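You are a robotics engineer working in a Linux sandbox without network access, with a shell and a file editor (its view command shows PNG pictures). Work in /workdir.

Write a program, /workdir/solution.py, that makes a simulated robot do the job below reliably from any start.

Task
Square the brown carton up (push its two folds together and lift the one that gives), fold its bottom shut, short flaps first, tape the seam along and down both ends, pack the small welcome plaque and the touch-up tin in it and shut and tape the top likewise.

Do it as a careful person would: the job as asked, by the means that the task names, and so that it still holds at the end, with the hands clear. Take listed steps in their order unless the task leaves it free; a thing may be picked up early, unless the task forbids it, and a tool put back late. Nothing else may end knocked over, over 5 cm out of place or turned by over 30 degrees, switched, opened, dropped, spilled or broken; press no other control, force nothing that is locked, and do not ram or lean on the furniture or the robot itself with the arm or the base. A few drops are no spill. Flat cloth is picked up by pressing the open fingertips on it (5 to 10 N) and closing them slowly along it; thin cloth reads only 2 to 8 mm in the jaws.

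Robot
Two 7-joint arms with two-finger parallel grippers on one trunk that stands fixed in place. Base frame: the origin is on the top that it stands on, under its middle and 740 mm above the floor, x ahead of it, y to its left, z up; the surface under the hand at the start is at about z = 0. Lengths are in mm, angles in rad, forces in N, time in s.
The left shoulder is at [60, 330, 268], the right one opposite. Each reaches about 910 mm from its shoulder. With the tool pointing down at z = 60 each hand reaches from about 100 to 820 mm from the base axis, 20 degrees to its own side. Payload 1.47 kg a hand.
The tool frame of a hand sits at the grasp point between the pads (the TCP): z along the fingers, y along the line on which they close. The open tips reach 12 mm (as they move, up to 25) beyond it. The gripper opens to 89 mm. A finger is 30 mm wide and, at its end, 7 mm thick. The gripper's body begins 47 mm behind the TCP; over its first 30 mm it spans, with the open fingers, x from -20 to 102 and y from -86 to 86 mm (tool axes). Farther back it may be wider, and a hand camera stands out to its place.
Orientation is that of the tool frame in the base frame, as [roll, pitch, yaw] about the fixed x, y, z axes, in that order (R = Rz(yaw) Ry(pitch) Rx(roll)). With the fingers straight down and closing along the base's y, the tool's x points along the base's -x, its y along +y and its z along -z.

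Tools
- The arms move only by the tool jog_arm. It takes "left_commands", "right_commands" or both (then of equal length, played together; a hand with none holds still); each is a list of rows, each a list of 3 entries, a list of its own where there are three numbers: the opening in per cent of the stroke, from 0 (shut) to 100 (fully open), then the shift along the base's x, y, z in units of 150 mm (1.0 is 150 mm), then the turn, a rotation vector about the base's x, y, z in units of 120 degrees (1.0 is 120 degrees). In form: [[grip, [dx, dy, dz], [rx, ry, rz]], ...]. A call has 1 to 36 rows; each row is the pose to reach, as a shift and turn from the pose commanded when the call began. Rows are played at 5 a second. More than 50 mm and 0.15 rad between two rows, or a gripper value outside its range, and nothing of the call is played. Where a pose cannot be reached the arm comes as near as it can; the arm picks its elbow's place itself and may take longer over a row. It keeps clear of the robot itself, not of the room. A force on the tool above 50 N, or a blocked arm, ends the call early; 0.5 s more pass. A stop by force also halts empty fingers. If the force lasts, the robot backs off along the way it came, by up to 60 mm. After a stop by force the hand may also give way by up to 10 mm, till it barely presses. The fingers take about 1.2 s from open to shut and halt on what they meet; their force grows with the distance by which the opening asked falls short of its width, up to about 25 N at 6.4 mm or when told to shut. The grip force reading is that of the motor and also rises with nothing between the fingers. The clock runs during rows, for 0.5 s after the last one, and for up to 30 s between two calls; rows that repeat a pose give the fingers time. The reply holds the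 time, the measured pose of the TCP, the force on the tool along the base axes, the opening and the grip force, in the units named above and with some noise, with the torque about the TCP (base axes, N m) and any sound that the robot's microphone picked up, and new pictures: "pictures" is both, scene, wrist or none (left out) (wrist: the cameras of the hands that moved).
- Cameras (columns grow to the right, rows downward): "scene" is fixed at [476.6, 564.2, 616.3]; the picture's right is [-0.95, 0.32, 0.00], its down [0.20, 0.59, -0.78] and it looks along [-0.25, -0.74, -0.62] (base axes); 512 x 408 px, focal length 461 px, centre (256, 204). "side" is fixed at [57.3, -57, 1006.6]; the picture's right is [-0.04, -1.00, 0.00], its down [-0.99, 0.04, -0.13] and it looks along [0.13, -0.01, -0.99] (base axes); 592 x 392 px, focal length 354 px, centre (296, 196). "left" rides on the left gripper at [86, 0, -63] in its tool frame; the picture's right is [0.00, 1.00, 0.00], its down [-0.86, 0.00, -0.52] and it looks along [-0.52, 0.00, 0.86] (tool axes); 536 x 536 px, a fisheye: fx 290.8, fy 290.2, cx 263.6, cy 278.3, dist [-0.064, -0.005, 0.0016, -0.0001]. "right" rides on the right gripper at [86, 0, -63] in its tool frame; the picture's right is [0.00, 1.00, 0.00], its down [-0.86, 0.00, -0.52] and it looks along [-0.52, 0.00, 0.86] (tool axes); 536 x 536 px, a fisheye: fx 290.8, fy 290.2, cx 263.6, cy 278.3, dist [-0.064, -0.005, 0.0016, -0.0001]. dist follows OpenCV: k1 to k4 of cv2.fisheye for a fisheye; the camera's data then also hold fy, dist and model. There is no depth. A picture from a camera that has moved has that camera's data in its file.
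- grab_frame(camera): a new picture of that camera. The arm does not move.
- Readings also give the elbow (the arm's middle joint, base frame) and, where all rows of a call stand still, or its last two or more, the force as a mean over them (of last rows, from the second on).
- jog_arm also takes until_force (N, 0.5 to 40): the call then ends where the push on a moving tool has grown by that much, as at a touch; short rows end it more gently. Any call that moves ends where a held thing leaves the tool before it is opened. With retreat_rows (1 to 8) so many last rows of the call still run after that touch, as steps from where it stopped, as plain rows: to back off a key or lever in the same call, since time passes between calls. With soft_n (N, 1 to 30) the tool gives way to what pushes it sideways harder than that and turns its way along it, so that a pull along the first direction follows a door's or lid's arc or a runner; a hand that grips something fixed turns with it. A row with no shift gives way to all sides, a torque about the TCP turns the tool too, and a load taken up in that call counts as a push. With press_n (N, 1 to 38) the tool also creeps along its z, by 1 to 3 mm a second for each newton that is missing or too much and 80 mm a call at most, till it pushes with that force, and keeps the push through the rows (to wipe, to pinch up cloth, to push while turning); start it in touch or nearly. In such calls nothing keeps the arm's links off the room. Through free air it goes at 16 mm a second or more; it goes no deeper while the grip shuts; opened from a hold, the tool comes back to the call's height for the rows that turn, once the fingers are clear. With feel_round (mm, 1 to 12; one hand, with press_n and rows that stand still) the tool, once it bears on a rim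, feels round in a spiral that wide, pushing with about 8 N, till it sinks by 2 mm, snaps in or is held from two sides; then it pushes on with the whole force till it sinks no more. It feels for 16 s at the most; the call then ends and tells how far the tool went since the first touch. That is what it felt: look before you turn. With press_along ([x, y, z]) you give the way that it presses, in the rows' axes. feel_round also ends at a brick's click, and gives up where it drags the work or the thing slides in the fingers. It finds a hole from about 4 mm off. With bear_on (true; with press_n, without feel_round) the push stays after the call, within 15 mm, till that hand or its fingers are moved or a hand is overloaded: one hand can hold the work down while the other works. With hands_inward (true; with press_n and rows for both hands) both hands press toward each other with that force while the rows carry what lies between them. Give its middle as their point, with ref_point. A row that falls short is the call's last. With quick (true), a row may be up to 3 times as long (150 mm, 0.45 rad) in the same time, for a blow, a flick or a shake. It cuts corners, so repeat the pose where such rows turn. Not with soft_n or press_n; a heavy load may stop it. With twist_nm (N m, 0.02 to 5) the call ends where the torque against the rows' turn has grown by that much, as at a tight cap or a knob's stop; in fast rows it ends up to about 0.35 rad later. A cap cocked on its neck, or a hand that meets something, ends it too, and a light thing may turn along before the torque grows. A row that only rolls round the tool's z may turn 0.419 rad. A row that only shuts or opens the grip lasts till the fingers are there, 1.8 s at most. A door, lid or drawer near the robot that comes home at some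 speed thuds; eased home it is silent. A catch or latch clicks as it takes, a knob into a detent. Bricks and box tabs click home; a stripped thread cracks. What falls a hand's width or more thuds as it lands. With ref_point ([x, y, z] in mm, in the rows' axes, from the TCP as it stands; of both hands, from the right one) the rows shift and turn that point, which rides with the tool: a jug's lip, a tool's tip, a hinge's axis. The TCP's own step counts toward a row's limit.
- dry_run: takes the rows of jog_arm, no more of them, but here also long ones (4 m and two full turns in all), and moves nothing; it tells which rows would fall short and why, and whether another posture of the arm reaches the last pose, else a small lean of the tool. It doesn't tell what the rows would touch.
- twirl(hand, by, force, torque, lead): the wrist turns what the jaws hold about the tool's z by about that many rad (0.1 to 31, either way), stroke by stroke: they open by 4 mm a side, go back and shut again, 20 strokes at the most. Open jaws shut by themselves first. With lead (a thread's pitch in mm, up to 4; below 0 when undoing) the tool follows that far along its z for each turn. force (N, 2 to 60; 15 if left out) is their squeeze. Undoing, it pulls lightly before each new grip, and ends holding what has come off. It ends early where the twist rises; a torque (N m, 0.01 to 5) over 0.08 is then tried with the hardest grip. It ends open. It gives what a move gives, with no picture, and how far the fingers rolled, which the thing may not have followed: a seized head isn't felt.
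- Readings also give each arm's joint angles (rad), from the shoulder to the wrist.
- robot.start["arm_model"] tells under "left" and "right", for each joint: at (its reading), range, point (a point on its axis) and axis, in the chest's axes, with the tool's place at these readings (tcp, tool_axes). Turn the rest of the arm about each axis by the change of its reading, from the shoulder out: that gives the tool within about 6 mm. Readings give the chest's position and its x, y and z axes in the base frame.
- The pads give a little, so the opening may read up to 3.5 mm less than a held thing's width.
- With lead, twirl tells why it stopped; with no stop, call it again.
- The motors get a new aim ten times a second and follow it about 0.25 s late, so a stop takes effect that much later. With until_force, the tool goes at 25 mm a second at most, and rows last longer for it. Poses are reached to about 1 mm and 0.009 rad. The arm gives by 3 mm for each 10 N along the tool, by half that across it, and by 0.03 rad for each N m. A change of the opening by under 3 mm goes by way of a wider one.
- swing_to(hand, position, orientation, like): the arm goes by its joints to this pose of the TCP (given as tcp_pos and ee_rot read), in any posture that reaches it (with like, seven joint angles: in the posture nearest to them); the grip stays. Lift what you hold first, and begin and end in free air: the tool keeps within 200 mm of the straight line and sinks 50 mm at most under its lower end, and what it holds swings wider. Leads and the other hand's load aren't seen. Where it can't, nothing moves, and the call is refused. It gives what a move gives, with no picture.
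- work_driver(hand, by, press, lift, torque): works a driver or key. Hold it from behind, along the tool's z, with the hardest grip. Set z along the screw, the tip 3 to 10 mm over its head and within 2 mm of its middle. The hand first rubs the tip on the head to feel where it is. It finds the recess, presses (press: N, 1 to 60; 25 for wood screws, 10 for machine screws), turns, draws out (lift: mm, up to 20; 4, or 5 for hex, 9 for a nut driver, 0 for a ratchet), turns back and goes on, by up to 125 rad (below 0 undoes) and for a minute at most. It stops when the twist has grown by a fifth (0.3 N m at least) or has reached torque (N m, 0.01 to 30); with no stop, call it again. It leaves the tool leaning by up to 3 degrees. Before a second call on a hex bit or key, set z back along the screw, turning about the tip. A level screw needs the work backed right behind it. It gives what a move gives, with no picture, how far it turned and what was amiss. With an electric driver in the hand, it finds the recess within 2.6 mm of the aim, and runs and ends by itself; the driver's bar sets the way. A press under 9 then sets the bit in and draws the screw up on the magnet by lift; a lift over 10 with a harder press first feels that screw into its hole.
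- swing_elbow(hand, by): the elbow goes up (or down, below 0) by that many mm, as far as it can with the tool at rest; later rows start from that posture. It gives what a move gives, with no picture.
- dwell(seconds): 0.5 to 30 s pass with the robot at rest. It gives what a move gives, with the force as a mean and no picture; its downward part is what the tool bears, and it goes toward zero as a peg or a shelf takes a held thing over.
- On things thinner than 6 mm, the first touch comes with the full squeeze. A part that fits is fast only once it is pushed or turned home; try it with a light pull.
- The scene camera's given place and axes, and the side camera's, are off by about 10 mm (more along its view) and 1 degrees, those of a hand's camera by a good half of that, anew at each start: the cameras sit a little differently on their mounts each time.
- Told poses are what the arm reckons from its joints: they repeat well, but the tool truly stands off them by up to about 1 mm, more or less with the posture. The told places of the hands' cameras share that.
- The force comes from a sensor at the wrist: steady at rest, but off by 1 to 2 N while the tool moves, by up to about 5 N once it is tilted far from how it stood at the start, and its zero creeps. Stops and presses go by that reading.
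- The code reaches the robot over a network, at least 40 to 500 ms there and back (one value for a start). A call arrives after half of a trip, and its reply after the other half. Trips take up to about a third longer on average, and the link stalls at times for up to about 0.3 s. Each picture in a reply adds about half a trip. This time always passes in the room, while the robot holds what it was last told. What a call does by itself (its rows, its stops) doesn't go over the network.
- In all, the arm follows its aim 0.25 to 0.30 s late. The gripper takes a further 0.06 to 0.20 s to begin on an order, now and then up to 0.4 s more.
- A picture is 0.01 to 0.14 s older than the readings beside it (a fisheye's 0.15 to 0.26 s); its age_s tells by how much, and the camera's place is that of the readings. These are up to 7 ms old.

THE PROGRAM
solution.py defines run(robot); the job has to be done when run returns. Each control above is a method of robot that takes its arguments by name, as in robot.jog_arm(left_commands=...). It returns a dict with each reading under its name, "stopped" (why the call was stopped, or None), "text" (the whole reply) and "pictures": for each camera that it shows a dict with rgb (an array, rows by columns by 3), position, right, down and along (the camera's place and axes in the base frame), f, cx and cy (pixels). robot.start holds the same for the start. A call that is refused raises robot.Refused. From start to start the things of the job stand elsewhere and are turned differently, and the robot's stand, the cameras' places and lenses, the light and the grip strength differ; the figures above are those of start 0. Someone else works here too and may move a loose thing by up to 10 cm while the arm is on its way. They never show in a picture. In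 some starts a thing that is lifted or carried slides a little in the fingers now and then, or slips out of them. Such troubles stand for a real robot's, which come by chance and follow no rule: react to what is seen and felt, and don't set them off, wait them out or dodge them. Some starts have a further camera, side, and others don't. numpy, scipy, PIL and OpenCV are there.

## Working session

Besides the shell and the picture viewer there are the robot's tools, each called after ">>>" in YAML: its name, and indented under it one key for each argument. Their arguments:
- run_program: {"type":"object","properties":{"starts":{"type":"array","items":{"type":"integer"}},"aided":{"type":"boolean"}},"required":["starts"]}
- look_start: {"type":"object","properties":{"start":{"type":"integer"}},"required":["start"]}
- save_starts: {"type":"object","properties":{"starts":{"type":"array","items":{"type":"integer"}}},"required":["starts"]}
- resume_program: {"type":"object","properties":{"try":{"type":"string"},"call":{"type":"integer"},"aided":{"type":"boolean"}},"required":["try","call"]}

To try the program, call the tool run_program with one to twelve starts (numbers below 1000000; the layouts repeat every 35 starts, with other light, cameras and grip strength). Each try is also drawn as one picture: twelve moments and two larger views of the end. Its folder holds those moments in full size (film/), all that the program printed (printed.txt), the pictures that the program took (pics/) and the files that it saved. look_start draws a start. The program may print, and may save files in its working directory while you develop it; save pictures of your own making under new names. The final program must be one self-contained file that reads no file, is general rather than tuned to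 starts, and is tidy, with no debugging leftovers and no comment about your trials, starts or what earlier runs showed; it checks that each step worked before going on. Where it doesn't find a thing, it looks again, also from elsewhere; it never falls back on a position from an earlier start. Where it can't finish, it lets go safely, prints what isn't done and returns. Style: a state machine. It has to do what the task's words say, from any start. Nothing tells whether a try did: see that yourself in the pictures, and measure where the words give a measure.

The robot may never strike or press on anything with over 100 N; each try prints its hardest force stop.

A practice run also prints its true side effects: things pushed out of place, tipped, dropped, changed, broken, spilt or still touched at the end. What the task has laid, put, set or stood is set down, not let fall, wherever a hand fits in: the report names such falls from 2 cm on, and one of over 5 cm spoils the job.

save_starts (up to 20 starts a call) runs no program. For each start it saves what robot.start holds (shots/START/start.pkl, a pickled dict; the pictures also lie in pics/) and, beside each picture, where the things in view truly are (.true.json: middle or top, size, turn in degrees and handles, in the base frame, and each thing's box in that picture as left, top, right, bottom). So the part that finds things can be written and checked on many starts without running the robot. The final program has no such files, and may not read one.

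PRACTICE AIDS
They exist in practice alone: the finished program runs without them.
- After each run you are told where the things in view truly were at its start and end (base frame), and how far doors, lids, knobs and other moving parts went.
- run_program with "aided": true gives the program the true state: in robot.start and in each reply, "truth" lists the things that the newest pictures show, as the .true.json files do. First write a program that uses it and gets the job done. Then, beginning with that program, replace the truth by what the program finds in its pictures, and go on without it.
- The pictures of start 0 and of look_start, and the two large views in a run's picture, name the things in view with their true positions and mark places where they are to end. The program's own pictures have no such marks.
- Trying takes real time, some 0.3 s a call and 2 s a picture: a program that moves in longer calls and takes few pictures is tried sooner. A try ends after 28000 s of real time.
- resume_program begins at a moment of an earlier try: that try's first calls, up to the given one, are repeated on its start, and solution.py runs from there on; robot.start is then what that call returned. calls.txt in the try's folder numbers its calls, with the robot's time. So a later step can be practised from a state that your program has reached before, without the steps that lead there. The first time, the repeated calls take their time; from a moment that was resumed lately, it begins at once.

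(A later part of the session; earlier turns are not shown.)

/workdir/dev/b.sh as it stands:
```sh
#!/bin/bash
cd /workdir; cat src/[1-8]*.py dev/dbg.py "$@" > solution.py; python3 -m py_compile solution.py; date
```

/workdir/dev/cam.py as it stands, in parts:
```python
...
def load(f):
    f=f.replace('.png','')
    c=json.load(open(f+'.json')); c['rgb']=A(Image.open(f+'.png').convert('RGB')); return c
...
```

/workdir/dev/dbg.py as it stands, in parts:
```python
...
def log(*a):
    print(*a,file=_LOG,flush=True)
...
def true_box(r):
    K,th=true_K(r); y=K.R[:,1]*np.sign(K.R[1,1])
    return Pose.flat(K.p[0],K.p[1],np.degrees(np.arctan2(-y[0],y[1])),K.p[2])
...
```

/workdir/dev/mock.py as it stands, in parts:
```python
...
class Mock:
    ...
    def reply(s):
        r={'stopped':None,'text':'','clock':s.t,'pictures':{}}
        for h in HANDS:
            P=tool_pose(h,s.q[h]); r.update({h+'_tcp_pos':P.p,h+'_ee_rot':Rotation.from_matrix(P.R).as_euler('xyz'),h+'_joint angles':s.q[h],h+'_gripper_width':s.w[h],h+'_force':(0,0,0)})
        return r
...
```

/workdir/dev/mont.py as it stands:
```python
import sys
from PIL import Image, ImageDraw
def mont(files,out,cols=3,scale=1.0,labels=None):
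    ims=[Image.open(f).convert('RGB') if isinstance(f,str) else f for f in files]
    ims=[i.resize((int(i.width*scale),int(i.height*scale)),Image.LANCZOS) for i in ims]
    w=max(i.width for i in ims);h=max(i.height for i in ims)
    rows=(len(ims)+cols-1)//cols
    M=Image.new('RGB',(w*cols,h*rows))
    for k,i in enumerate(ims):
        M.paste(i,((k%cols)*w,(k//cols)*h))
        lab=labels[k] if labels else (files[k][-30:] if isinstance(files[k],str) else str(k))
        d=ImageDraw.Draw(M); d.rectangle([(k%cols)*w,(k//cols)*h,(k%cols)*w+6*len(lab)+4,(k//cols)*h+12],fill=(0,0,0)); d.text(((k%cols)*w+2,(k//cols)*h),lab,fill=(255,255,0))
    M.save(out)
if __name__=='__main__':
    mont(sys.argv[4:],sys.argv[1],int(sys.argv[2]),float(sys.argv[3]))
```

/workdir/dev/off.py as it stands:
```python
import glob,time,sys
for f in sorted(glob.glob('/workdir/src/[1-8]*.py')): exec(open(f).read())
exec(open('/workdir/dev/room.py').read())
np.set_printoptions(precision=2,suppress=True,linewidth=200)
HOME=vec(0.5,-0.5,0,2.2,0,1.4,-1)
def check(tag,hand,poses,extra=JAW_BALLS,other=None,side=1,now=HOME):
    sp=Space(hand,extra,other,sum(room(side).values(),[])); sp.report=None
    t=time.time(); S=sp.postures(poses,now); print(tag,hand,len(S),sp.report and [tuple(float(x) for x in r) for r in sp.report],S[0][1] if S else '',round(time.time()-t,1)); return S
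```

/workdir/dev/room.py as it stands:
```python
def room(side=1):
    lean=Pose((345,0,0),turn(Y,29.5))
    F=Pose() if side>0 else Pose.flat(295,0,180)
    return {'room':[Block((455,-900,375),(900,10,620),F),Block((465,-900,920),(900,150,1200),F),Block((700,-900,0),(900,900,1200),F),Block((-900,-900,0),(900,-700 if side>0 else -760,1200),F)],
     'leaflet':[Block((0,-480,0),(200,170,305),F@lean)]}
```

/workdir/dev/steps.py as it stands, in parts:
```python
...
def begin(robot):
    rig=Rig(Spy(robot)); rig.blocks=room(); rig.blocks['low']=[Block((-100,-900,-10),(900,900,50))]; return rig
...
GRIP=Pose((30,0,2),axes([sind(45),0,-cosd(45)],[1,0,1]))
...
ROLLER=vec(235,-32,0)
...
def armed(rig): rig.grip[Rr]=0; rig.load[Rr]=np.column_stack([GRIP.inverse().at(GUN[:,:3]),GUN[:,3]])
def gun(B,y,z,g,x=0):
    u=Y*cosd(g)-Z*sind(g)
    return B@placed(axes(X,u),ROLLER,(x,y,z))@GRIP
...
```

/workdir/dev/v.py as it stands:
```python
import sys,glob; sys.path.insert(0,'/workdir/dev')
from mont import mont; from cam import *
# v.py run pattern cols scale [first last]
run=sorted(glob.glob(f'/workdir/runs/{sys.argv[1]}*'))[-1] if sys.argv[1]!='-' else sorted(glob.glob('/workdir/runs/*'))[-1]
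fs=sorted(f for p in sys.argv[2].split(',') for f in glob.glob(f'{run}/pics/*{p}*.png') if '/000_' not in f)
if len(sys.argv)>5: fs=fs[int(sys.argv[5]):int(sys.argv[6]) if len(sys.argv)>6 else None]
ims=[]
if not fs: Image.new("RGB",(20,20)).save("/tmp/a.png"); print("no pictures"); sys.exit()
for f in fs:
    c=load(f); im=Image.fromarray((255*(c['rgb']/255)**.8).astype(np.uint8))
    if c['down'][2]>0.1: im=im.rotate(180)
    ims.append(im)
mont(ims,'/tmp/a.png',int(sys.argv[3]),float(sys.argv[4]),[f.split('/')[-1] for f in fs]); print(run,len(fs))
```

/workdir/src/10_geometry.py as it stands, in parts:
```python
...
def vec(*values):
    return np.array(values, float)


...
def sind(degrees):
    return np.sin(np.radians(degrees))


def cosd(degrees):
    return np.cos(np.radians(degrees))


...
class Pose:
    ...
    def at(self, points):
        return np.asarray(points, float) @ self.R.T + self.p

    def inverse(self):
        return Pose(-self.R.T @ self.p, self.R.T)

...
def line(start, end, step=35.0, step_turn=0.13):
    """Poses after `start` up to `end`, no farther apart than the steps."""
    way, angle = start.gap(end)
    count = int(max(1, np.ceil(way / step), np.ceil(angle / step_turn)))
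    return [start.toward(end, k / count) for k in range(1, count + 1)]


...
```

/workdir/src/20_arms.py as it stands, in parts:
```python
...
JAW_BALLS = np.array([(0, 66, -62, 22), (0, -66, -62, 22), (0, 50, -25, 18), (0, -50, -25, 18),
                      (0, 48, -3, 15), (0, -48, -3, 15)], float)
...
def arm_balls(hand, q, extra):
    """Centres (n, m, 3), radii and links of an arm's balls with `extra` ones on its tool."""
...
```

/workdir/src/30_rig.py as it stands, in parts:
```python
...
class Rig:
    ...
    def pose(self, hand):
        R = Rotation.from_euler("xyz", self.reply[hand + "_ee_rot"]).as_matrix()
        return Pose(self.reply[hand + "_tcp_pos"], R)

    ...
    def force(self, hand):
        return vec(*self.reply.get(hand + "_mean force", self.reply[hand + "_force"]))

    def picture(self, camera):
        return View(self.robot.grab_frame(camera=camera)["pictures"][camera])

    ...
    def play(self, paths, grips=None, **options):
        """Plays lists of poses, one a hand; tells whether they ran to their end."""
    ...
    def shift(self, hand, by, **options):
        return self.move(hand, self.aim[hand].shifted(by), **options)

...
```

>>> resume_program:
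  try: "030_start5"
  call: 155
  aided: true

```text
start 5: the program ran to its end; ended at 370 s after 19 calls; force stops 0; side effects: tape gun is still touched; picture: runs/031_start5/film.png
truly, at the start (base frame, mm): brown carton middle [148.0, -137.0, 2.0], turned -90.0 degrees; small welcome plaque middle [69.0, 184.0, 10.0], turned -168.0 degrees; brown carton inside top [103.0, -137.0, 89.0], turned -90.0 degrees; touch-up tin middle [134.0, 91.0, 23.0], turned 104.0 degrees; carton leaflet middle [488.0, -222.0, 133.0], turned -90.0 degrees; brown carton back top flap middle [242.0, -307.0, 12.0], turned to 0.0 degrees (shut 90.0, open 0.0); brown carton left top flap middle [238.0, -102.0, 9.0], turned to 0.0 degrees (shut 90.0, open 0.0); brown carton front top flap middle [242.0, -137.0, 2.0], turned to 0.0 degrees (shut 90.0, open 0.0); red tape gun middle [168.0, -582.0, 29.0], turned 0.0 degrees; brown carton back wall middle [148.0, -307.0, 12.0], turned to 178.0 degrees (shut 90.0, open 0.0); brown carton left wall middle [148.0, -102.0, 9.0], turned to 2.0 degrees (shut 90.0, open 0.0)
truly, at the end (base frame, mm): brown carton middle [179.0, 143.0, 137.0], turned -109.0 degrees; small welcome plaque middle [558.0, 256.0, 10.0], turned 180.0 degrees; brown carton inside top [261.0, 116.0, 181.0], turned -109.0 degrees; touch-up tin middle [410.0, 275.0, 23.0], turned 45.0 degrees; red tape gun middle [182.0, -103.0, 258.0], turned 72.0 degrees; brown carton left bottom flap middle [286.0, 190.0, 183.0], turned to 90.6 degrees (shut 90.0, open 0.0); brown carton back bottom flap middle [302.0, 101.0, 187.0], turned to 90.2 degrees (shut 90.0, open 0.0); brown carton front bottom flap middle [220.0, 130.0, 187.0], turned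 to 89.9 degrees (shut 90.0, open 0.0); brown carton left wall middle [300.0, 231.0, 137.0], turned to 89.8 degrees (shut 90.0, open 0.0); brown carton right bottom flap middle [236.0, 41.0, 182.0], turned to 91.7 degrees (shut 90.0, open 0.0); brown carton back wall middle [343.0, 87.0, 137.0], turned to 90.2 degrees (shut 90.0, open 0.0); brown carton right wall middle [222.0, 0.0, 137.0], turned to 89.8 degrees (shut 90.0, open 0.0); brown carton front top flap middle [179.0, 143.0, 43.0], turned to 0.7 degrees (shut 90.0, open 0.0); brown carton right top flap middle [222.0, 0.0, 47.0], turned to 0.0 degrees (shut 90.0, open 0.0); carton leaflet middle [488.0, -222.0, 133.0], turned -90.0 degrees
truly, parts that move: brown carton back top flap turns from 90 (shut) to 0 (open) degrees: 0 at the start, 0 to 0 on the way, 0 at the end; brown carton left top flap turns from 90 (shut) to 0 (open) degrees: 0 at the start, 0 to 0 on the way, 0 at the end; brown carton front top flap turns from 90 (shut) to 0 (open) degrees: 0 at the start, 0 to 1 on the way, 0.7 at the end; brown carton back wall turns from 90 (shut) to 0 (open) degrees: 178 at the start, 89.8 to 178 on the way, 90.2 at the end; brown carton left wall turns from 90 (shut) to 0 (open) degrees: 2 at the start, 2 to 90.2 on the way, 89.8 at the end; brown carton front bottom flap turns from 90 (shut) to 0 (open) degrees: 42.7 at the start, 42.7 to 90 on the way, 89.9 at the end; brown carton back bottom flap turns from 90 (shut) to 0 (open) degrees: 43 at the start, 42.9 to 90.3 on the way, 90.2 at the end; brown carton left bottom flap turns from 90 (shut) to 0 (open) degrees: 90.7 at the start, 90.6 to 90.8 on the way, 90.6 at the end
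```

```bash
cd /workdir && python3 dev/l.py; python3 dev/v.py - scene,right,left 3 0.9
```

```text
16:10 031_start5 calls 174
roller [ -1.14 -87.79 65.88] [ 0.09 0.35 -1.4 ] [ 0.01 -0.05 0. ]
156 341.6 R[186,-98,377] F[-1.0,-0.2,3.9] w22 W=90 bB=90 fB=90 lB=91 rB=92 K[251,89,136] p90 y-20 !! heard: snap, rip
roller [ 0. -87.22 64.94] [-0.87 -0.53 3.9 ] [ 0.43 -0.06 0. ]
157 344.5 R[170,-143,366] F[-0.9,-2.0,4.5] w22 !! heard: rip
roller [ 1.47 -121.46 63.55] [-0.17 -2.19 4.5 ] [ 0.27 -0.21 -0.08]
158 pic left 
159 347.3 R[157,-179,332] F[0.1,0.7,-3.4] w22 W=90 bB=90 fB=90 lB=91 rB=92 K[251,89,137] p90 y-20
roller [ 0.6 -136.06 49.83] [-0.14 0.69 -3.4 ] [-0.43 -0.09 0.07]
160 349.6 R[157,-178,300] F[-0.5,0.1,-3.6] w22 
roller [ 0.13 -135.76 18.23] [-0.5 -0.07 -3.6 ] [-0.34 -0.08 -0.05]
161 352.2 R[160,-178,258] F[4.7,0.5,6.6] w22 !! the right upper arm leant on something, up to 10 N
roller [ 0.32 -137.23 -26.16] [4.26 2.05 6.6 ] [-1.13 0.26 0.28]
162 pic right 
163 354.0 R[167,-152,279] F[-0.5,-0.8,-3.5] w22 W=90 bB=90 fB=90 lB=91 rB=92 K[251,90,137] p90 y-20 !! the right upper arm leant on something, up to 10 N
roller [ 0.96 -135.05 -26.46] [-0.2 -0.92 -3.5 ] [-0.39 -0.07 -0.02]
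164 355.3 R[174,-133,293] F[-1.3,-4.2,-2.1] w22 W=90 bB=90 fB=90 lB=91 rB=92 K[254,97,137] p90 y-19
roller [ 1.05 -136.8 -25.99] [ 0.19 -4.39 -2.1 ] [-0.6 -0.11 -0.08]
165 356.3 R[180,-117,304] F[-1.8,-6.5,0.1] w22 W=90 bB=90 fB=90 lB=91 rB=92 K[256,102,137] p90 y-19
roller [ 1.16 -140.38 -25.07] [ 0.49 -6.73 0.1 ] [-0.61 -0.09 -0.08]
166 357.4 R[186,-101,311] F[-2.2,-5.6,0.8] w22 W=90 bB=90 fB=90 lB=91 rB=92 K[258,108,137] p90 y-19
roller [ 0.95 -142.59 -24.21] [-0.19 -6.01 0.8 ] [-0.54 -0.04 -0.04]
167 358.5 R[192,-84,318] F[-3.0,-7.9,5.2] w22 W=90 bB=90 fB=90 lB=91 rB=92 K[261,116,136] p90 y-19
roller [ 1.01 -145.42 -22.89] [-0.16 -8.45 5.2 ] [-0.58 -0.17 -0.04]
168 pic right 
169 362.9 R[169,-147,305] F[-0.4,0.3,-3.9] w22 W=90 bB=90 fB=90 lB=91 rB=92 K[261,115,137] p90 y-19 !! heard: snap
roller [ 0.12 -177.86 -25.57] [-0.48 0.15 -3.9 ] [-0.26 -0.07 -0.01]
170 pic right 
171 pic left 
172 366.8 L[279,166,276] w89 
173 dwell 369.6 L[279,166,276] w89 R[169,-147,305] F[-0.1,0.5,-3.7] w22 
174 pic left 
/workdir/runs/031_start5 6
```

View /tmp/a.png

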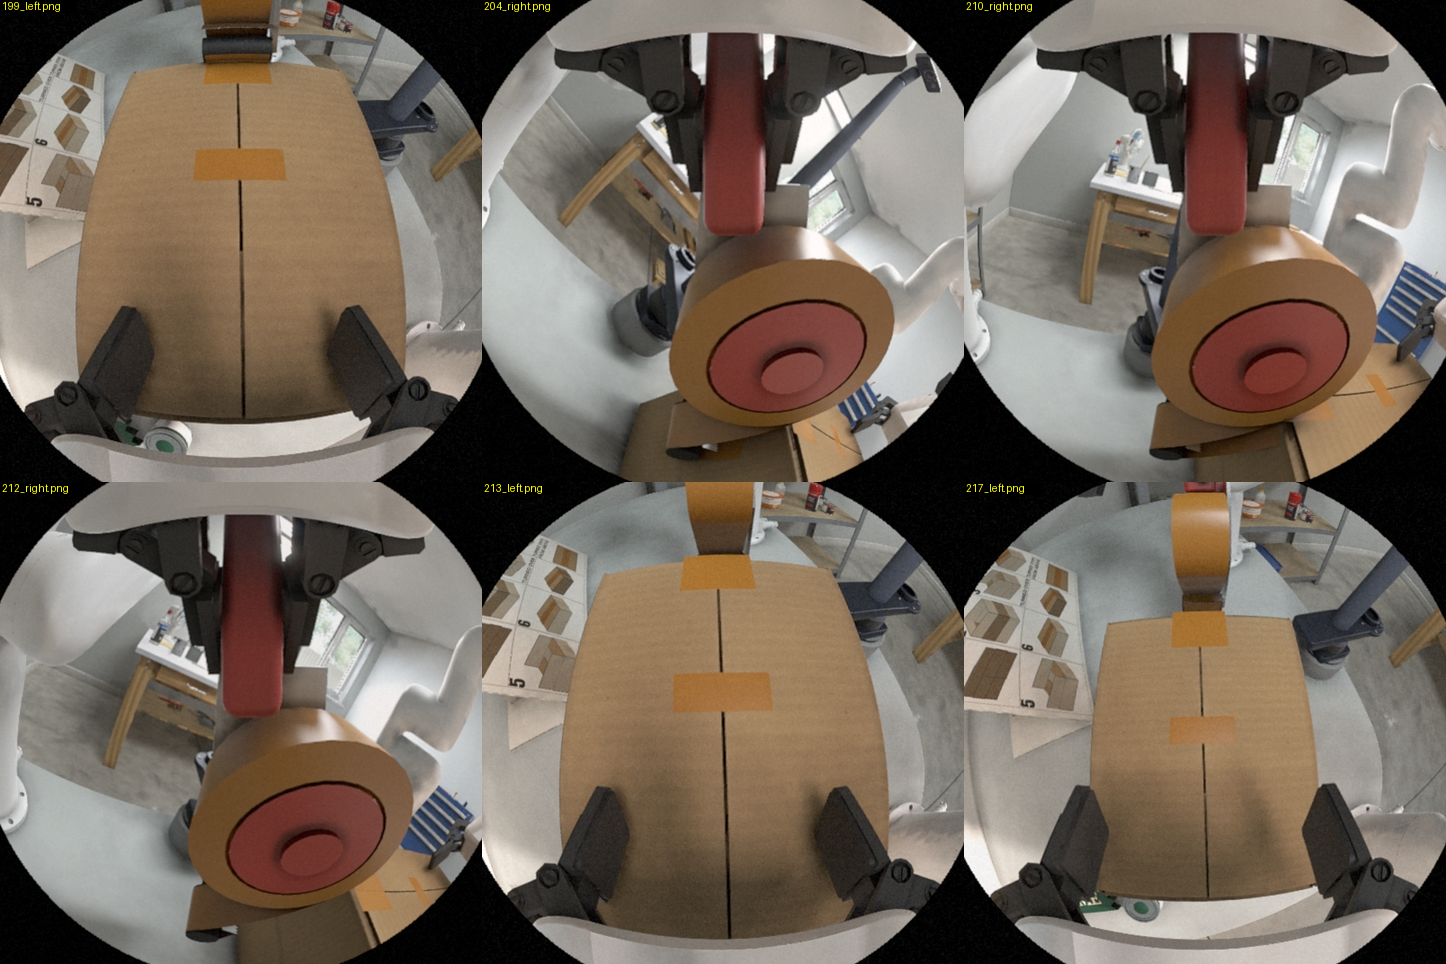

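```bash
cd /workdir && grep -n "352.2\|349.6\|362.9" runs/031_start5/log.txt | sed 's/.*##//'; python3 - <<'E'
import sys; sys.path.insert(0,'dev')
from cam import *; from mont import mont
exec(open('/workdir/dev/off.py').read())
import re
l=[l for l in open('runs/031_start5/log.txt') if '352.2' in l][0]; q=vec(*eval(re.search(r'## (\[.*?\])',l)[1]))
c,r,k=arm_balls('right',q,JAW_BALLS); print(np.column_stack([k,c[0],r])[:16].round())
ims=[]
for n in (204,210,212):
    c=load(f'runs/031_start5/pics/{n}_right'); im=Image.fromarray((255*(c['rgb']/255)**.6).astype(np.uint8)).rotate(180).crop((140,380,480,536)).resize((1020,468),Image.BICUBIC); ims.append(im)
mont(ims,'/tmp/a.png',1,.7,['a','b','c'])
E
```

```text
 [-0.354, -0.841, 0.037, 2.78, 0.768, 2.107, -0.34] [-0.35, 0.04, -0.05]
 [-0.339, -0.77, 0.068, 2.848, 0.747, 1.99, -0.421] [-0.98, 0.63, 0.28]
 [-0.309, -0.815, 0.298, 2.599, 0.794, 2.063, 0.061] [-0.27, 0.02, -0.01]
[[   0.   60. -330.  223.   58.]
 [   0.   75. -288.  258.   58.]
 [   1.   75. -245.  282.   55.]
 [   1.   26. -249.  329.   58.]
 [   1.  -33. -281.  376.   56.]
 [   2.  -73. -283.  421.   52.]
 [   2.  -91. -274.  492.   58.]
 [   2. -109. -314.  517.   52.]
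 [   3. -104. -347.  522.   52.]
 [   3.  -38. -345.  532.   55.]
 [   3.   34. -320.  527.   52.]
 [   4.   80. -325.  501.   48.]
 [   4.  118. -349.  466.   48.]
 [   4.  138. -388.  419.   42.]
 [   4.  191. -413.  380.   48.]
 [   5.  226. -372.  416.   48.]]
```

View /tmp/a.png

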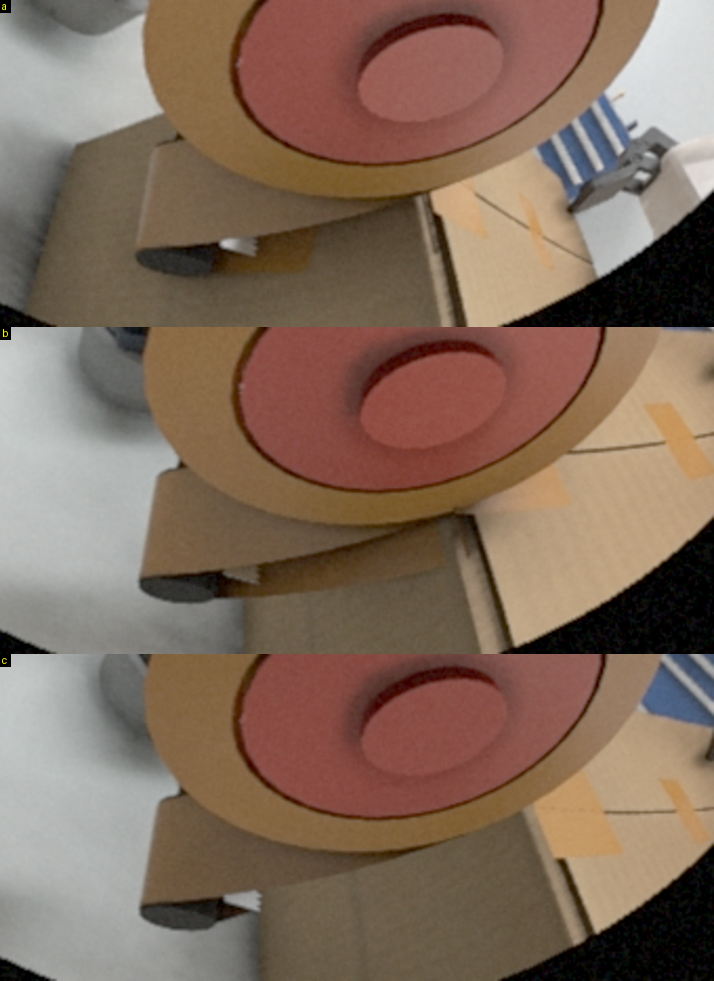

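```bash
cd /workdir && cat > dev/e3.py <<'E'
def run(robot):
    rig=begin(robot); del rig.blocks['low']; B=true_box(rig.reply); armed(rig); rig.grip[L]=100
    def rl(tag=''): log('roller',tag,(B.inverse()@rig.pose(Rr)@GRIP.inverse()).at(ROLLER).round(1),(rig.force(Rr)@B.R+3.6*Z).round(1),[l for l in rig.reply['text'].split('\n') if 'heard' in l])
    def go(y,z,x,g=55,step=5,**kw): rig.play({Rr:line(rig.aim[Rr],gun(B,y,z,g,x),step)},**kw); rl(f'{y},{z}')
    for z in (80,95,110,125): go(-88,z,0,step=10)
    go(10,80,45,step=25); go(10,67,45)
    for z in (65,64.3,63.6,63,62.4,61): go(10,z,45,step=.5)
    go(0,61,45); y=0
    for gap in (12,22,32,45):
        go(y,68,45); y-=gap; go(y,68,45); go(y,61,45)
    rig.picture('left')
    for z in (75,85,95,105,115,130,170): go(y,z,45,step=10)
    go(10,80,-45,step=25); go(10,66,-45)
    go(10,66,-45,press_n=8,press_along=[0,0,-1]); log(rig.reply['text'].split('truth')[0][-600:].replace('\n',' | '))
    for k in range(2):
        rig.aim[Rr]=rig.pose(Rr); rig.shift(Rr,-B.R[:,1]*55,step=5,press_n=8,press_along=[0,0,-1]); rl()
    rig.picture('left')
E
dev/b.sh dev/room.py dev/steps.py dev/e3.py
```

```text
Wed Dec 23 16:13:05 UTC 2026
```

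>>> resume_program:
  try: "030_start5"
  call: 155
  aided: true

```text
start 5: the program ran to its end; ended at 398 s after 39 calls; force stops 0; side effects: carton back bottom is still touched; carton front bottom is still touched; tape gun is still touched; picture: runs/032_start5/film.png
truly, at the start (base frame, mm): brown carton middle [148.0, -137.0, 2.0], turned -90.0 degrees; small welcome plaque middle [69.0, 184.0, 10.0], turned -168.0 degrees; brown carton inside top [103.0, -137.0, 89.0], turned -90.0 degrees; touch-up tin middle [134.0, 91.0, 23.0], turned 104.0 degrees; carton leaflet middle [488.0, -222.0, 133.0], turned -90.0 degrees; brown carton back top flap middle [242.0, -307.0, 12.0], turned to 0.0 degrees (shut 90.0, open 0.0); brown carton left top flap middle [238.0, -102.0, 9.0], turned to 0.0 degrees (shut 90.0, open 0.0); brown carton front top flap middle [242.0, -137.0, 2.0], turned to 0.0 degrees (shut 90.0, open 0.0); red tape gun middle [168.0, -582.0, 29.0], turned 0.0 degrees; brown carton back wall middle [148.0, -307.0, 12.0], turned to 178.0 degrees (shut 90.0, open 0.0); brown carton left wall middle [148.0, -102.0, 9.0], turned to 2.0 degrees (shut 90.0, open 0.0)
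truly, at the end (base frame, mm): brown carton middle [169.0, 119.0, 136.0], turned -110.0 degrees; small welcome plaque middle [558.0, 256.0, 10.0], turned 180.0 degrees; brown carton inside top [251.0, 90.0, 181.0], turned -110.0 degrees; touch-up tin middle [410.0, 275.0, 23.0], turned 45.0 degrees; brown carton left bottom flap middle [278.0, 164.0, 183.0], turned to 90.7 degrees (shut 90.0, open 0.0); brown carton left wall middle [292.0, 204.0, 137.0], turned to 89.8 degrees (shut 90.0, open 0.0); red tape gun middle [161.0, -27.0, 344.0], turned 72.0 degrees; brown carton back bottom flap middle [292.0, 75.0, 187.0], turned to 89.6 degrees (shut 90.0, open 0.0); brown carton front bottom flap middle [210.0, 104.0, 187.0], turned to 90.3 degrees (shut 90.0, open 0.0); brown carton back wall middle [333.0, 60.0, 136.0], turned to 90.2 degrees (shut 90.0, open 0.0); brown carton right bottom flap middle [225.0, 15.0, 182.0], turned to 91.8 degrees (shut 90.0, open 0.0); brown carton left top flap middle [292.0, 204.0, 47.0], turned to 0.0 degrees (shut 90.0, open 0.0); brown carton front top flap middle [170.0, 119.0, 43.0], turned to 0.5 degrees (shut 90.0, open 0.0); brown carton right wall middle [210.0, -25.0, 136.0], turned to 89.8 degrees (shut 90.0, open 0.0); brown carton right top flap middle [210.0, -25.0, 47.0], turned to 0.0 degrees (shut 90.0, open 0.0)
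truly, parts that move: brown carton back top flap turns from 90 (shut) to 0 (open) degrees: 0 at the start, 0 to 0 on the way, 0 at the end; brown carton left top flap turns from 90 (shut) to 0 (open) degrees: 0 at the start, 0 to 0 on the way, 0 at the end; brown carton front top flap turns from 90 (shut) to 0 (open) degrees: 0 at the start, 0 to 0.5 on the way, 0.5 at the end; brown carton back wall turns from 90 (shut) to 0 (open) degrees: 178 at the start, 90.2 to 178 on the way, 90.2 at the end; brown carton left wall turns from 90 (shut) to 0 (open) degrees: 2 at the start, 2 to 89.8 on the way, 89.8 at the end; brown carton left bottom flap turns from 90 (shut) to 0 (open) degrees: 90.8 at the start, 90.7 to 90.8 on the way, 90.7 at the end; brown carton front bottom flap turns from 90 (shut) to 0 (open) degrees: 89.4 at the start, 88.5 to 90.3 on the way, 90.3 at the end; brown carton back bottom flap turns from 90 (shut) to 0 (open) degrees: 89.4 at the start, 88.6 to 90.3 on the way, 89.6 at the end
```

```bash
cd /workdir && python3 dev/l.py | grep -v "^[0-9]* [0-9.]* R\[" | cut -c1-700; python3 dev/v.py - scene,right,left 3 0.9
```

```text
16:14 032_start5 calls 194
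roller -88,80 [ -1.5 -89.2 78.9] [-0.4 0.4 -0.2] []
roller -88,95 [ 0.6 -89.6 94. ] [-0.3 0.5 0. ] []
roller -88,110 [ 0.6 -89.2 109.1] [-0.3 0.3 -0.1] ['heard: snap']
roller -88,125 [ 0.2 -89.5 124.6] [-0.3 0.2 0.3] []
roller 10,80 [45.4 8.7 79.8] [-0.3 0.6 0.3] []
roller 10,67 [45.2 9.1 66.4] [-0.3 0.6 0.8] []
roller 10,65 [45.5 10.1 65.8] [-0.2 -0.2 3.8] []
roller 10,64.3 [45.4 10.6 65.5] [-0.3 -0.4 4.9] []
roller 10,63.6 [45.4 10.5 65.4] [-0.1 -0.3 5.2] []
roller 10,63 [45.9 11. 65.4] [-0.6 -0.4 6.4] []
roller 10,62.4 [46.2 11.3 64.7] [-0.6 -0.6 7.8] []
roller 10,61 [46.6 12.5 64.7] [-0.6 -0.2 8.6] []
roller 0,61 [47.2 4.1 64.6] [-0.2 1.3 7. ] []
roller 0,68 [45.3 -1.9 66.6] [-0.6 0.7 -0.2] []
roller -12,68 [ 45.2 -13.1 67.2] [-0.6 0.2 -0.3] []
roller -12,61 [46.8 -9.5 65. ] [-0.8 -0.9 7.2] []
roller -12,68 [ 45.1 -14.4 66.6] [-0. 0.4 0. ] []
roller -34,68 [ 45.1 -35.7 67.1] [-0.1 0.6 -0.1] []
roller -34,61 [ 46.4 -31.1 64.7] [-0.4 -0. 7.3] []
roller -34,68 [ 44.7 -36.1 66.7] [-0.4 0.5 -0.4] []
roller -66,68 [ 45.5 -67.7 66.6] [-0.4 0.3 -0.1] []
roller -66,61 [ 46.8 -63.2 64.9] [-0.8 -0.4 7.7] []
roller -66,68 [ 45.2 -67.9 66.6] [-0.6 -0. 0. ] []
roller -111,68 [ 45.3 -113. 66.7] [-0.2 0.2 0. ] []
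roller -111,61 [ 46. -108.9 64.8] [-0.7 -0.2 7.5] []
181 pic left 
roller -111,75 [ 45. -112.9 73.6] [-0.3 0.2 -0.2] []
roller -111,85 [ 44.8 -112.4 84.1] [-0.4 0.4 0.1] []
roller -111,95 [ 45.5 -112.8 94.2] [-0.3 0.2 0. ] []
roller -111,105 [ 45.3 -112.4 103.7] [-0.5 0.6 0.1] []
roller -111,115 [ 45.1 -113.1 113.9] [-0.6 0.3 -0.2] []
roller -111,130 [ 44.9 -112.2 129.3] [-0.7 0.3 0.1] []
roller -111,170 [ 44.9 -112.8 169.4] [-0.3 0.3 -0.1] []
roller 10,80 [-44.8 8.6 78.7] [-0. 0.3 0.2] []
roller 10,66 [-45.2 9.9 66.8] [-0.6 -0.5 3. ] []
roller 10,66 [-44.3 10.3 66.1] [-0.5 0. 4.1] []
163 | left_grip_force: 1.0 | left_joint angles: [1.227, 0.154, -1.356, 2.454, -2.274, -1.288, 0.524] | left_elbow: [127.1, 295.1, 556.0] | right_tcp_pos: [183.0, 26.9, 388.5] | right_ee_rot: [-2.358, 0.613, 0.178] | right_force: [-0.5, 0.2, 0.5] | right_wrist_torque: [-0.02, -0.16, -0.01] | right_gripper_width: 22.1 | right_grip_force: 27.9 | right_joint angles: [-0.323, -0.744, 0.66, 2.285, 1.281, 1.953, 0.384] | right_elbow: [-89.1, -246.0, 512.1] | right joints allow a turn about the tool's z of: [2.618, -3.491] | chest position: [0.0, -0.0, 268.1] | chest axes: [[1.0, 0.0, 0.0001], [0.0, 1.0, 0.0], [-0.0001, 0.0, 1.0]]
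roller [-44.2 -41.3 64.4] [-0.2 1.1 7.6] []
roller [-44.1 -96. 64.3] [-0.6 1.1 7.5] []
194 pic left 
/workdir/runs/032_start5 2
```

View /tmp/a.png

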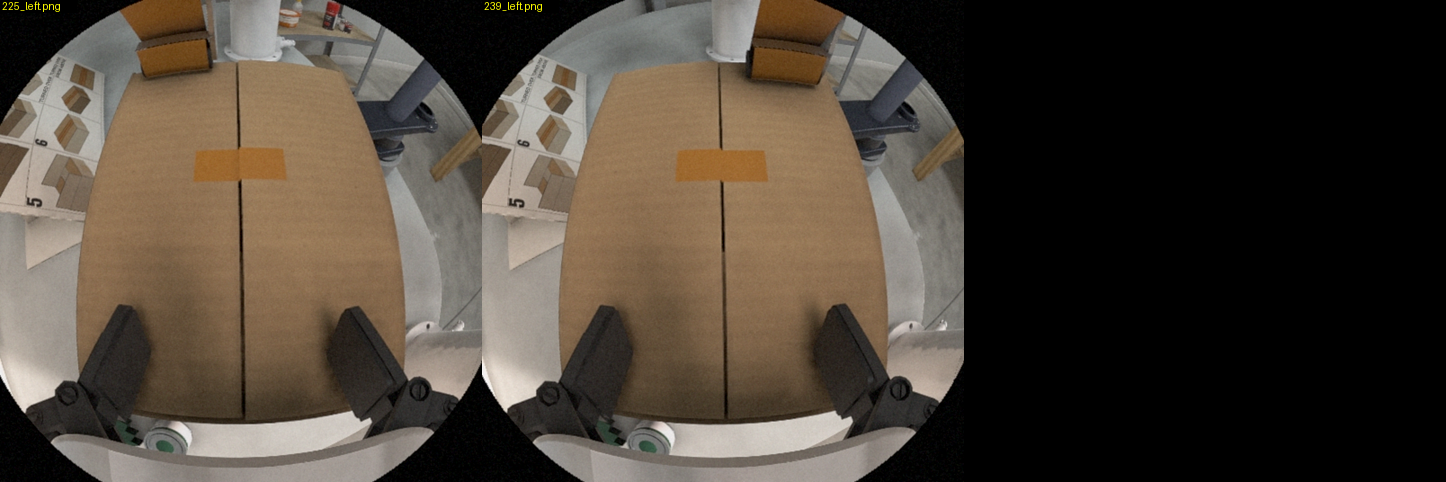

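```bash
cd /workdir && cat > dev/e3.py <<'E'
def run(robot):
    rig=begin(robot); del rig.blocks['low']; B=true_box(rig.reply); armed(rig); rig.grip[L]=100
    def rl(tag=''): log('roller',tag,(B.inverse()@rig.pose(Rr)@GRIP.inverse()).at(ROLLER).round(1),(rig.force(Rr)@B.R+3.6*Z).round(1),[l for l in rig.reply['text'].split('\n') if 'heard' in l])
    def go(y,z,x=0,g=55,step=5,**kw): rig.play({Rr:line(rig.aim[Rr],gun(B,y,z,g,x),step)},**kw); rl(f'{y},{z}')
    go(-88,115,step=10); rig.shift(L,-10*Z,step=2); log('L',rig.force(L)); log(list(rig.reply))
    go(-40,80,step=25); go(-40,67)
    for z in (65.5,65,64.3,63.6,63,62.4,61): go(-40,z,step=.5)
    y=-40
    for gap in (15,25,35):
        go(y,68); y-=gap; go(y,68); go(y,61)
    rig.picture('left'); go(-124,60,g=48)
    for a in (22,45,68,90): go(round(-124-7.5*sind(a),1),round(52.5+7.5*cosd(a),1),g=46)
    go(-131.5,30,g=46); go(-131.5,-8,g=46); rig.picture('right')
    for y in (-140,-150,-160,-170,-180,-190): go(y,0,g=55)
    rig.picture('right')
E
dev/b.sh dev/room.py dev/steps.py dev/e3.py
```

```text
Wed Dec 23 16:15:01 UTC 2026
```

>>> resume_program:
  try: "030_start5"
  call: 155
  aided: true

```text
start 5: the program ran to its end; ended at 393 s after 36 calls; force stops 0; side effects: carton back bottom is still touched; carton front bottom is still touched; tape gun is still touched; picture: runs/033_start5/film.png
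truly, at the start (base frame, mm): brown carton middle [148.0, -137.0, 2.0], turned -90.0 degrees; small welcome plaque middle [69.0, 184.0, 10.0], turned -168.0 degrees; brown carton inside top [103.0, -137.0, 89.0], turned -90.0 degrees; touch-up tin middle [134.0, 91.0, 23.0], turned 104.0 degrees; carton leaflet middle [488.0, -222.0, 133.0], turned -90.0 degrees; brown carton back top flap middle [242.0, -307.0, 12.0], turned to 0.0 degrees (shut 90.0, open 0.0); brown carton left top flap middle [238.0, -102.0, 9.0], turned to 0.0 degrees (shut 90.0, open 0.0); brown carton front top flap middle [242.0, -137.0, 2.0], turned to 0.0 degrees (shut 90.0, open 0.0); red tape gun middle [168.0, -582.0, 29.0], turned 0.0 degrees; brown carton back wall middle [148.0, -307.0, 12.0], turned to 178.0 degrees (shut 90.0, open 0.0); brown carton left wall middle [148.0, -102.0, 9.0], turned to 2.0 degrees (shut 90.0, open 0.0)
truly, at the end (base frame, mm): brown carton middle [170.0, 119.0, 137.0], turned -110.0 degrees; small welcome plaque middle [558.0, 256.0, 10.0], turned 180.0 degrees; brown carton inside top [252.0, 90.0, 181.0], turned -110.0 degrees; touch-up tin middle [410.0, 275.0, 23.0], turned 45.0 degrees; brown carton left bottom flap middle [278.0, 164.0, 181.0], turned to 92.9 degrees (shut 90.0, open 0.0); brown carton left wall middle [293.0, 205.0, 136.0], turned to 89.8 degrees (shut 90.0, open 0.0); red tape gun middle [173.0, -128.0, 280.0], turned 71.0 degrees; brown carton back bottom flap middle [293.0, 75.0, 187.0], turned to 90.4 degrees (shut 90.0, open 0.0); brown carton front bottom flap middle [211.0, 105.0, 187.0], turned to 90.4 degrees (shut 90.0, open 0.0); brown carton back wall middle [334.0, 60.0, 137.0], turned to 90.2 degrees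 (shut 90.0, open 0.0); brown carton right bottom flap middle [225.0, 16.0, 181.0], turned to 92.9 degrees (shut 90.0, open 0.0); brown carton front top flap middle [170.0, 119.0, 43.0], turned to 0.1 degrees (shut 90.0, open 0.0); brown carton right wall middle [211.0, -25.0, 137.0], turned to 89.8 degrees (shut 90.0, open 0.0); brown carton right top flap middle [211.0, -25.0, 47.0], turned to 0.0 degrees (shut 90.0, open 0.0); carton leaflet middle [488.0, -222.0, 133.0], turned -90.0 degrees
truly, parts that move: brown carton back top flap turns from 90 (shut) to 0 (open) degrees: 0 at the start, 0 to 0 on the way, 0 at the end; brown carton left top flap turns from 90 (shut) to 0 (open) degrees: 0 at the start, 0 to 0 on the way, 0 at the end; brown carton front top flap turns from 90 (shut) to 0 (open) degrees: 0 at the start, 0 to 0.5 on the way, 0.1 at the end; brown carton back wall turns from 90 (shut) to 0 (open) degrees: 178 at the start, 90.2 to 178 on the way, 90.2 at the end; brown carton left wall turns from 90 (shut) to 0 (open) degrees: 2 at the start, 2 to 89.8 on the way, 89.8 at the end; brown carton left bottom flap turns from 90 (shut) to 0 (open) degrees: 90.8 at the start, 90.8 to 92.9 on the way, 92.9 at the end; brown carton front bottom flap turns from 90 (shut) to 0 (open) degrees: 89.4 at the start, 88.9 to 90.4 on the way, 90.4 at the end; brown carton back bottom flap turns from 90 (shut) to 0 (open) degrees: 89.4 at the start, 88.7 to 90.4 on the way, 90.4 at the end
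```

```bash
cd /workdir && python3 dev/l.py | grep -v "^[0-9]* [0-9.]* R\[[^K!]*$" | cut -c1-700; python3 dev/v.py - scene,right,left 3 0.9
```

```text
16:17 033_start5 calls 191
156 342.4 R[192,-80,437] F[0.0,0.0,-3.8] w22 W=90 bB=89 fB=89 lB=91 rB=92 K[251,90,137] p90 y-20 !! heard: snap
roller -88,115 [ -0.8 -89.4 113.7] [ 0. 0. -0.2] ['heard: snap']
157 344.3 L[280,166,205] F[-3.2,-3.5,27.6] w91 W=90 bB=90 fB=90 lB=92 rB=92 K[252,90,137] p90 y-20
L [-3.2 -3.5 27.6]
['stopped', 'text', 'clock', 'left_tcp_pos', 'left_ee_rot', 'left_force', 'left_wrist_torque', 'left_gripper_width', 'left_grip_force', 'left_joint angles', 'left_elbow', 'right_tcp_pos', 'right_ee_rot', 'right_force', 'right_wrist_torque', 'right_gripper_width', 'right_grip_force', 'right_joint angles', 'right_elbow', "left joints allow a turn about the tool's z of", 'chest position', 'chest axes', 'truth', 'pictures']
roller -40,80 [ -0.9 -41.2 78.8] [-0.2 0.3 0. ] []
roller -40,67 [ -0.1 -41.6 66.2] [-0.4 0.7 0.2] []
roller -40,65.5 [ -0.5 -41.7 65.3] [-0.7 0.2 0.2] []
roller -40,65 [ 0.3 -40.3 65. ] [-1. 0.2 1.4] []
roller -40,64.3 [ 0.1 -40.3 64.8] [-0.9 -0.1 2.8] []
163 352.4 R[209,-35,387] F[-0.6,0.0,1.8] w22 W=90 bB=90 fB=90 lB=92 rB=92 K[252,90,136] p90 y-20 !! heard: rip
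roller -40,63.6 [ 0.5 -39.7 64.6] [-0.6 -0.2 5.4] ['heard: rip']
roller -40,63 [ 0.2 -39.5 64.5] [-0.8 -0.5 6.7] []
roller -40,62.4 [ 0.7 -39.3 64.6] [-1. -0.6 7.3] []
166 356.4 R[209,-36,386] F[-0.5,-0.6,5.8] w22 !! heard: rip
roller -40,61 [ 1.1 -38.3 64.5] [-0.3 -0.7 9.4] ['heard: rip']
167 357.9 R[209,-36,390] F[-0.2,0.2,-3.7] w22 W=90 bB=90 fB=90 lB=93 rB=93 K[252,90,137] p90 y-20
roller -40,68 [ -0.1 -42.5 66.7] [-0.3 0.1 -0.1] []
roller -55,68 [ -0.2 -57.3 67.4] [-0.5 0.1 -0.3] []
169 360.8 R[204,-50,386] F[-0.7,-0.2,3.5] w22 W=90 bB=90 fB=90 lB=93 rB=93 K[252,90,136] p90 y-20
roller -55,61 [ 1.5 -52.9 64.4] [-0.6 -0.4 7.1] []
170 362.9 R[204,-49,390] F[-0.4,0.2,-3.7] w22 W=90 bB=90 fB=90 lB=93 rB=93 K[252,90,137] p90 y-20
roller -55,68 [ 0.6 -55.6 66.9] [-0.4 0.1 -0.1] []
roller -80,68 [ -0.2 -80.5 67.4] [-0.3 -0.3 -0.2] []
172 366.2 R[196,-72,386] F[-0.3,-0.2,3.2] w22 W=90 bB=90 fB=90 lB=93 rB=93 K[252,90,136] p90 y-20 !! heard: rip
roller -80,61 [ 1.5 -77.2 64.5] [-0.2 -0.3 6.8] ['heard: rip']
173 367.5 R[196,-72,390] F[-0.5,0.7,-3.8] w22 W=90 bB=90 fB=90 lB=93 rB=93 K[252,90,137] p90 y-20
roller -80,68 [ 0.6 -81. 67.1] [-0.7 0.5 -0.2] []
roller -115,68 [ 0.6 -115.7 67.3] [-0.4 -0. 0. ] []
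175 371.1 R[184,-106,386] F[-0.8,-0.1,3.6] w22 W=90 bB=90 fB=90 lB=93 rB=93 K[252,90,136] p90 y-20 !! heard: rip
roller -115,61 [ 1.1 -112.2 64.5] [-0.7 -0.4 7.2] ['heard: rip']
176 pic left 
177 373.9 R[173,-135,370] F[-1.0,-2.2,1.3] w22 W=90 bB=90 fB=90 lB=93 rB=93 K[252,90,137] p90 y-20
roller -124,60 [ 0.8 -126.4 59. ] [-0.2 -2.4 4.9] []
roller -126.8,59.5 [ -0.1 -127.5 58.4] [-0. -1.7 2.5] []
roller -129.3,57.8 [ 0.6 -130. 57. ] [-0.7 -1. 2.2] []
roller -131.0,55.3 [ 0.4 -132.9 53.5] [-0.5 -1.2 1.1] []
roller -131.5,52.5 [ 0.6 -133.7 50.7] [-0.6 -1.1 0.3] []
roller -131.5,30 [ 0.6 -133.7 28. ] [-0.3 -1. 0.4] []
roller -131.5,-8 [ 0.1 -133.4 -10.4] [-0.2 -1.5 0.4] []
184 pic right 
roller -140,0 [ 0.1 -140.3 -1.2] [-0.4 0.2 0. ] []
roller -150,0 [ 0.5 -150.9 -0.9] [-0.6 0.1 0.4] []
roller -160,0 [ 0.6 -160.6 -0.7] [-0.8 0.7 0. ] []
roller -170,0 [ 0.9 -170.5 -0.7] [-0.7 -0. -0.5] []
roller -180,0 [ 0.3 -180.9 -0.6] [-0.4 0.3 0.3] []
roller -190,0 [ 0.6 -191. -1.1] [-0.3 0.4 -0.4] []
191 pic right 
/workdir/runs/033_start5 3
```

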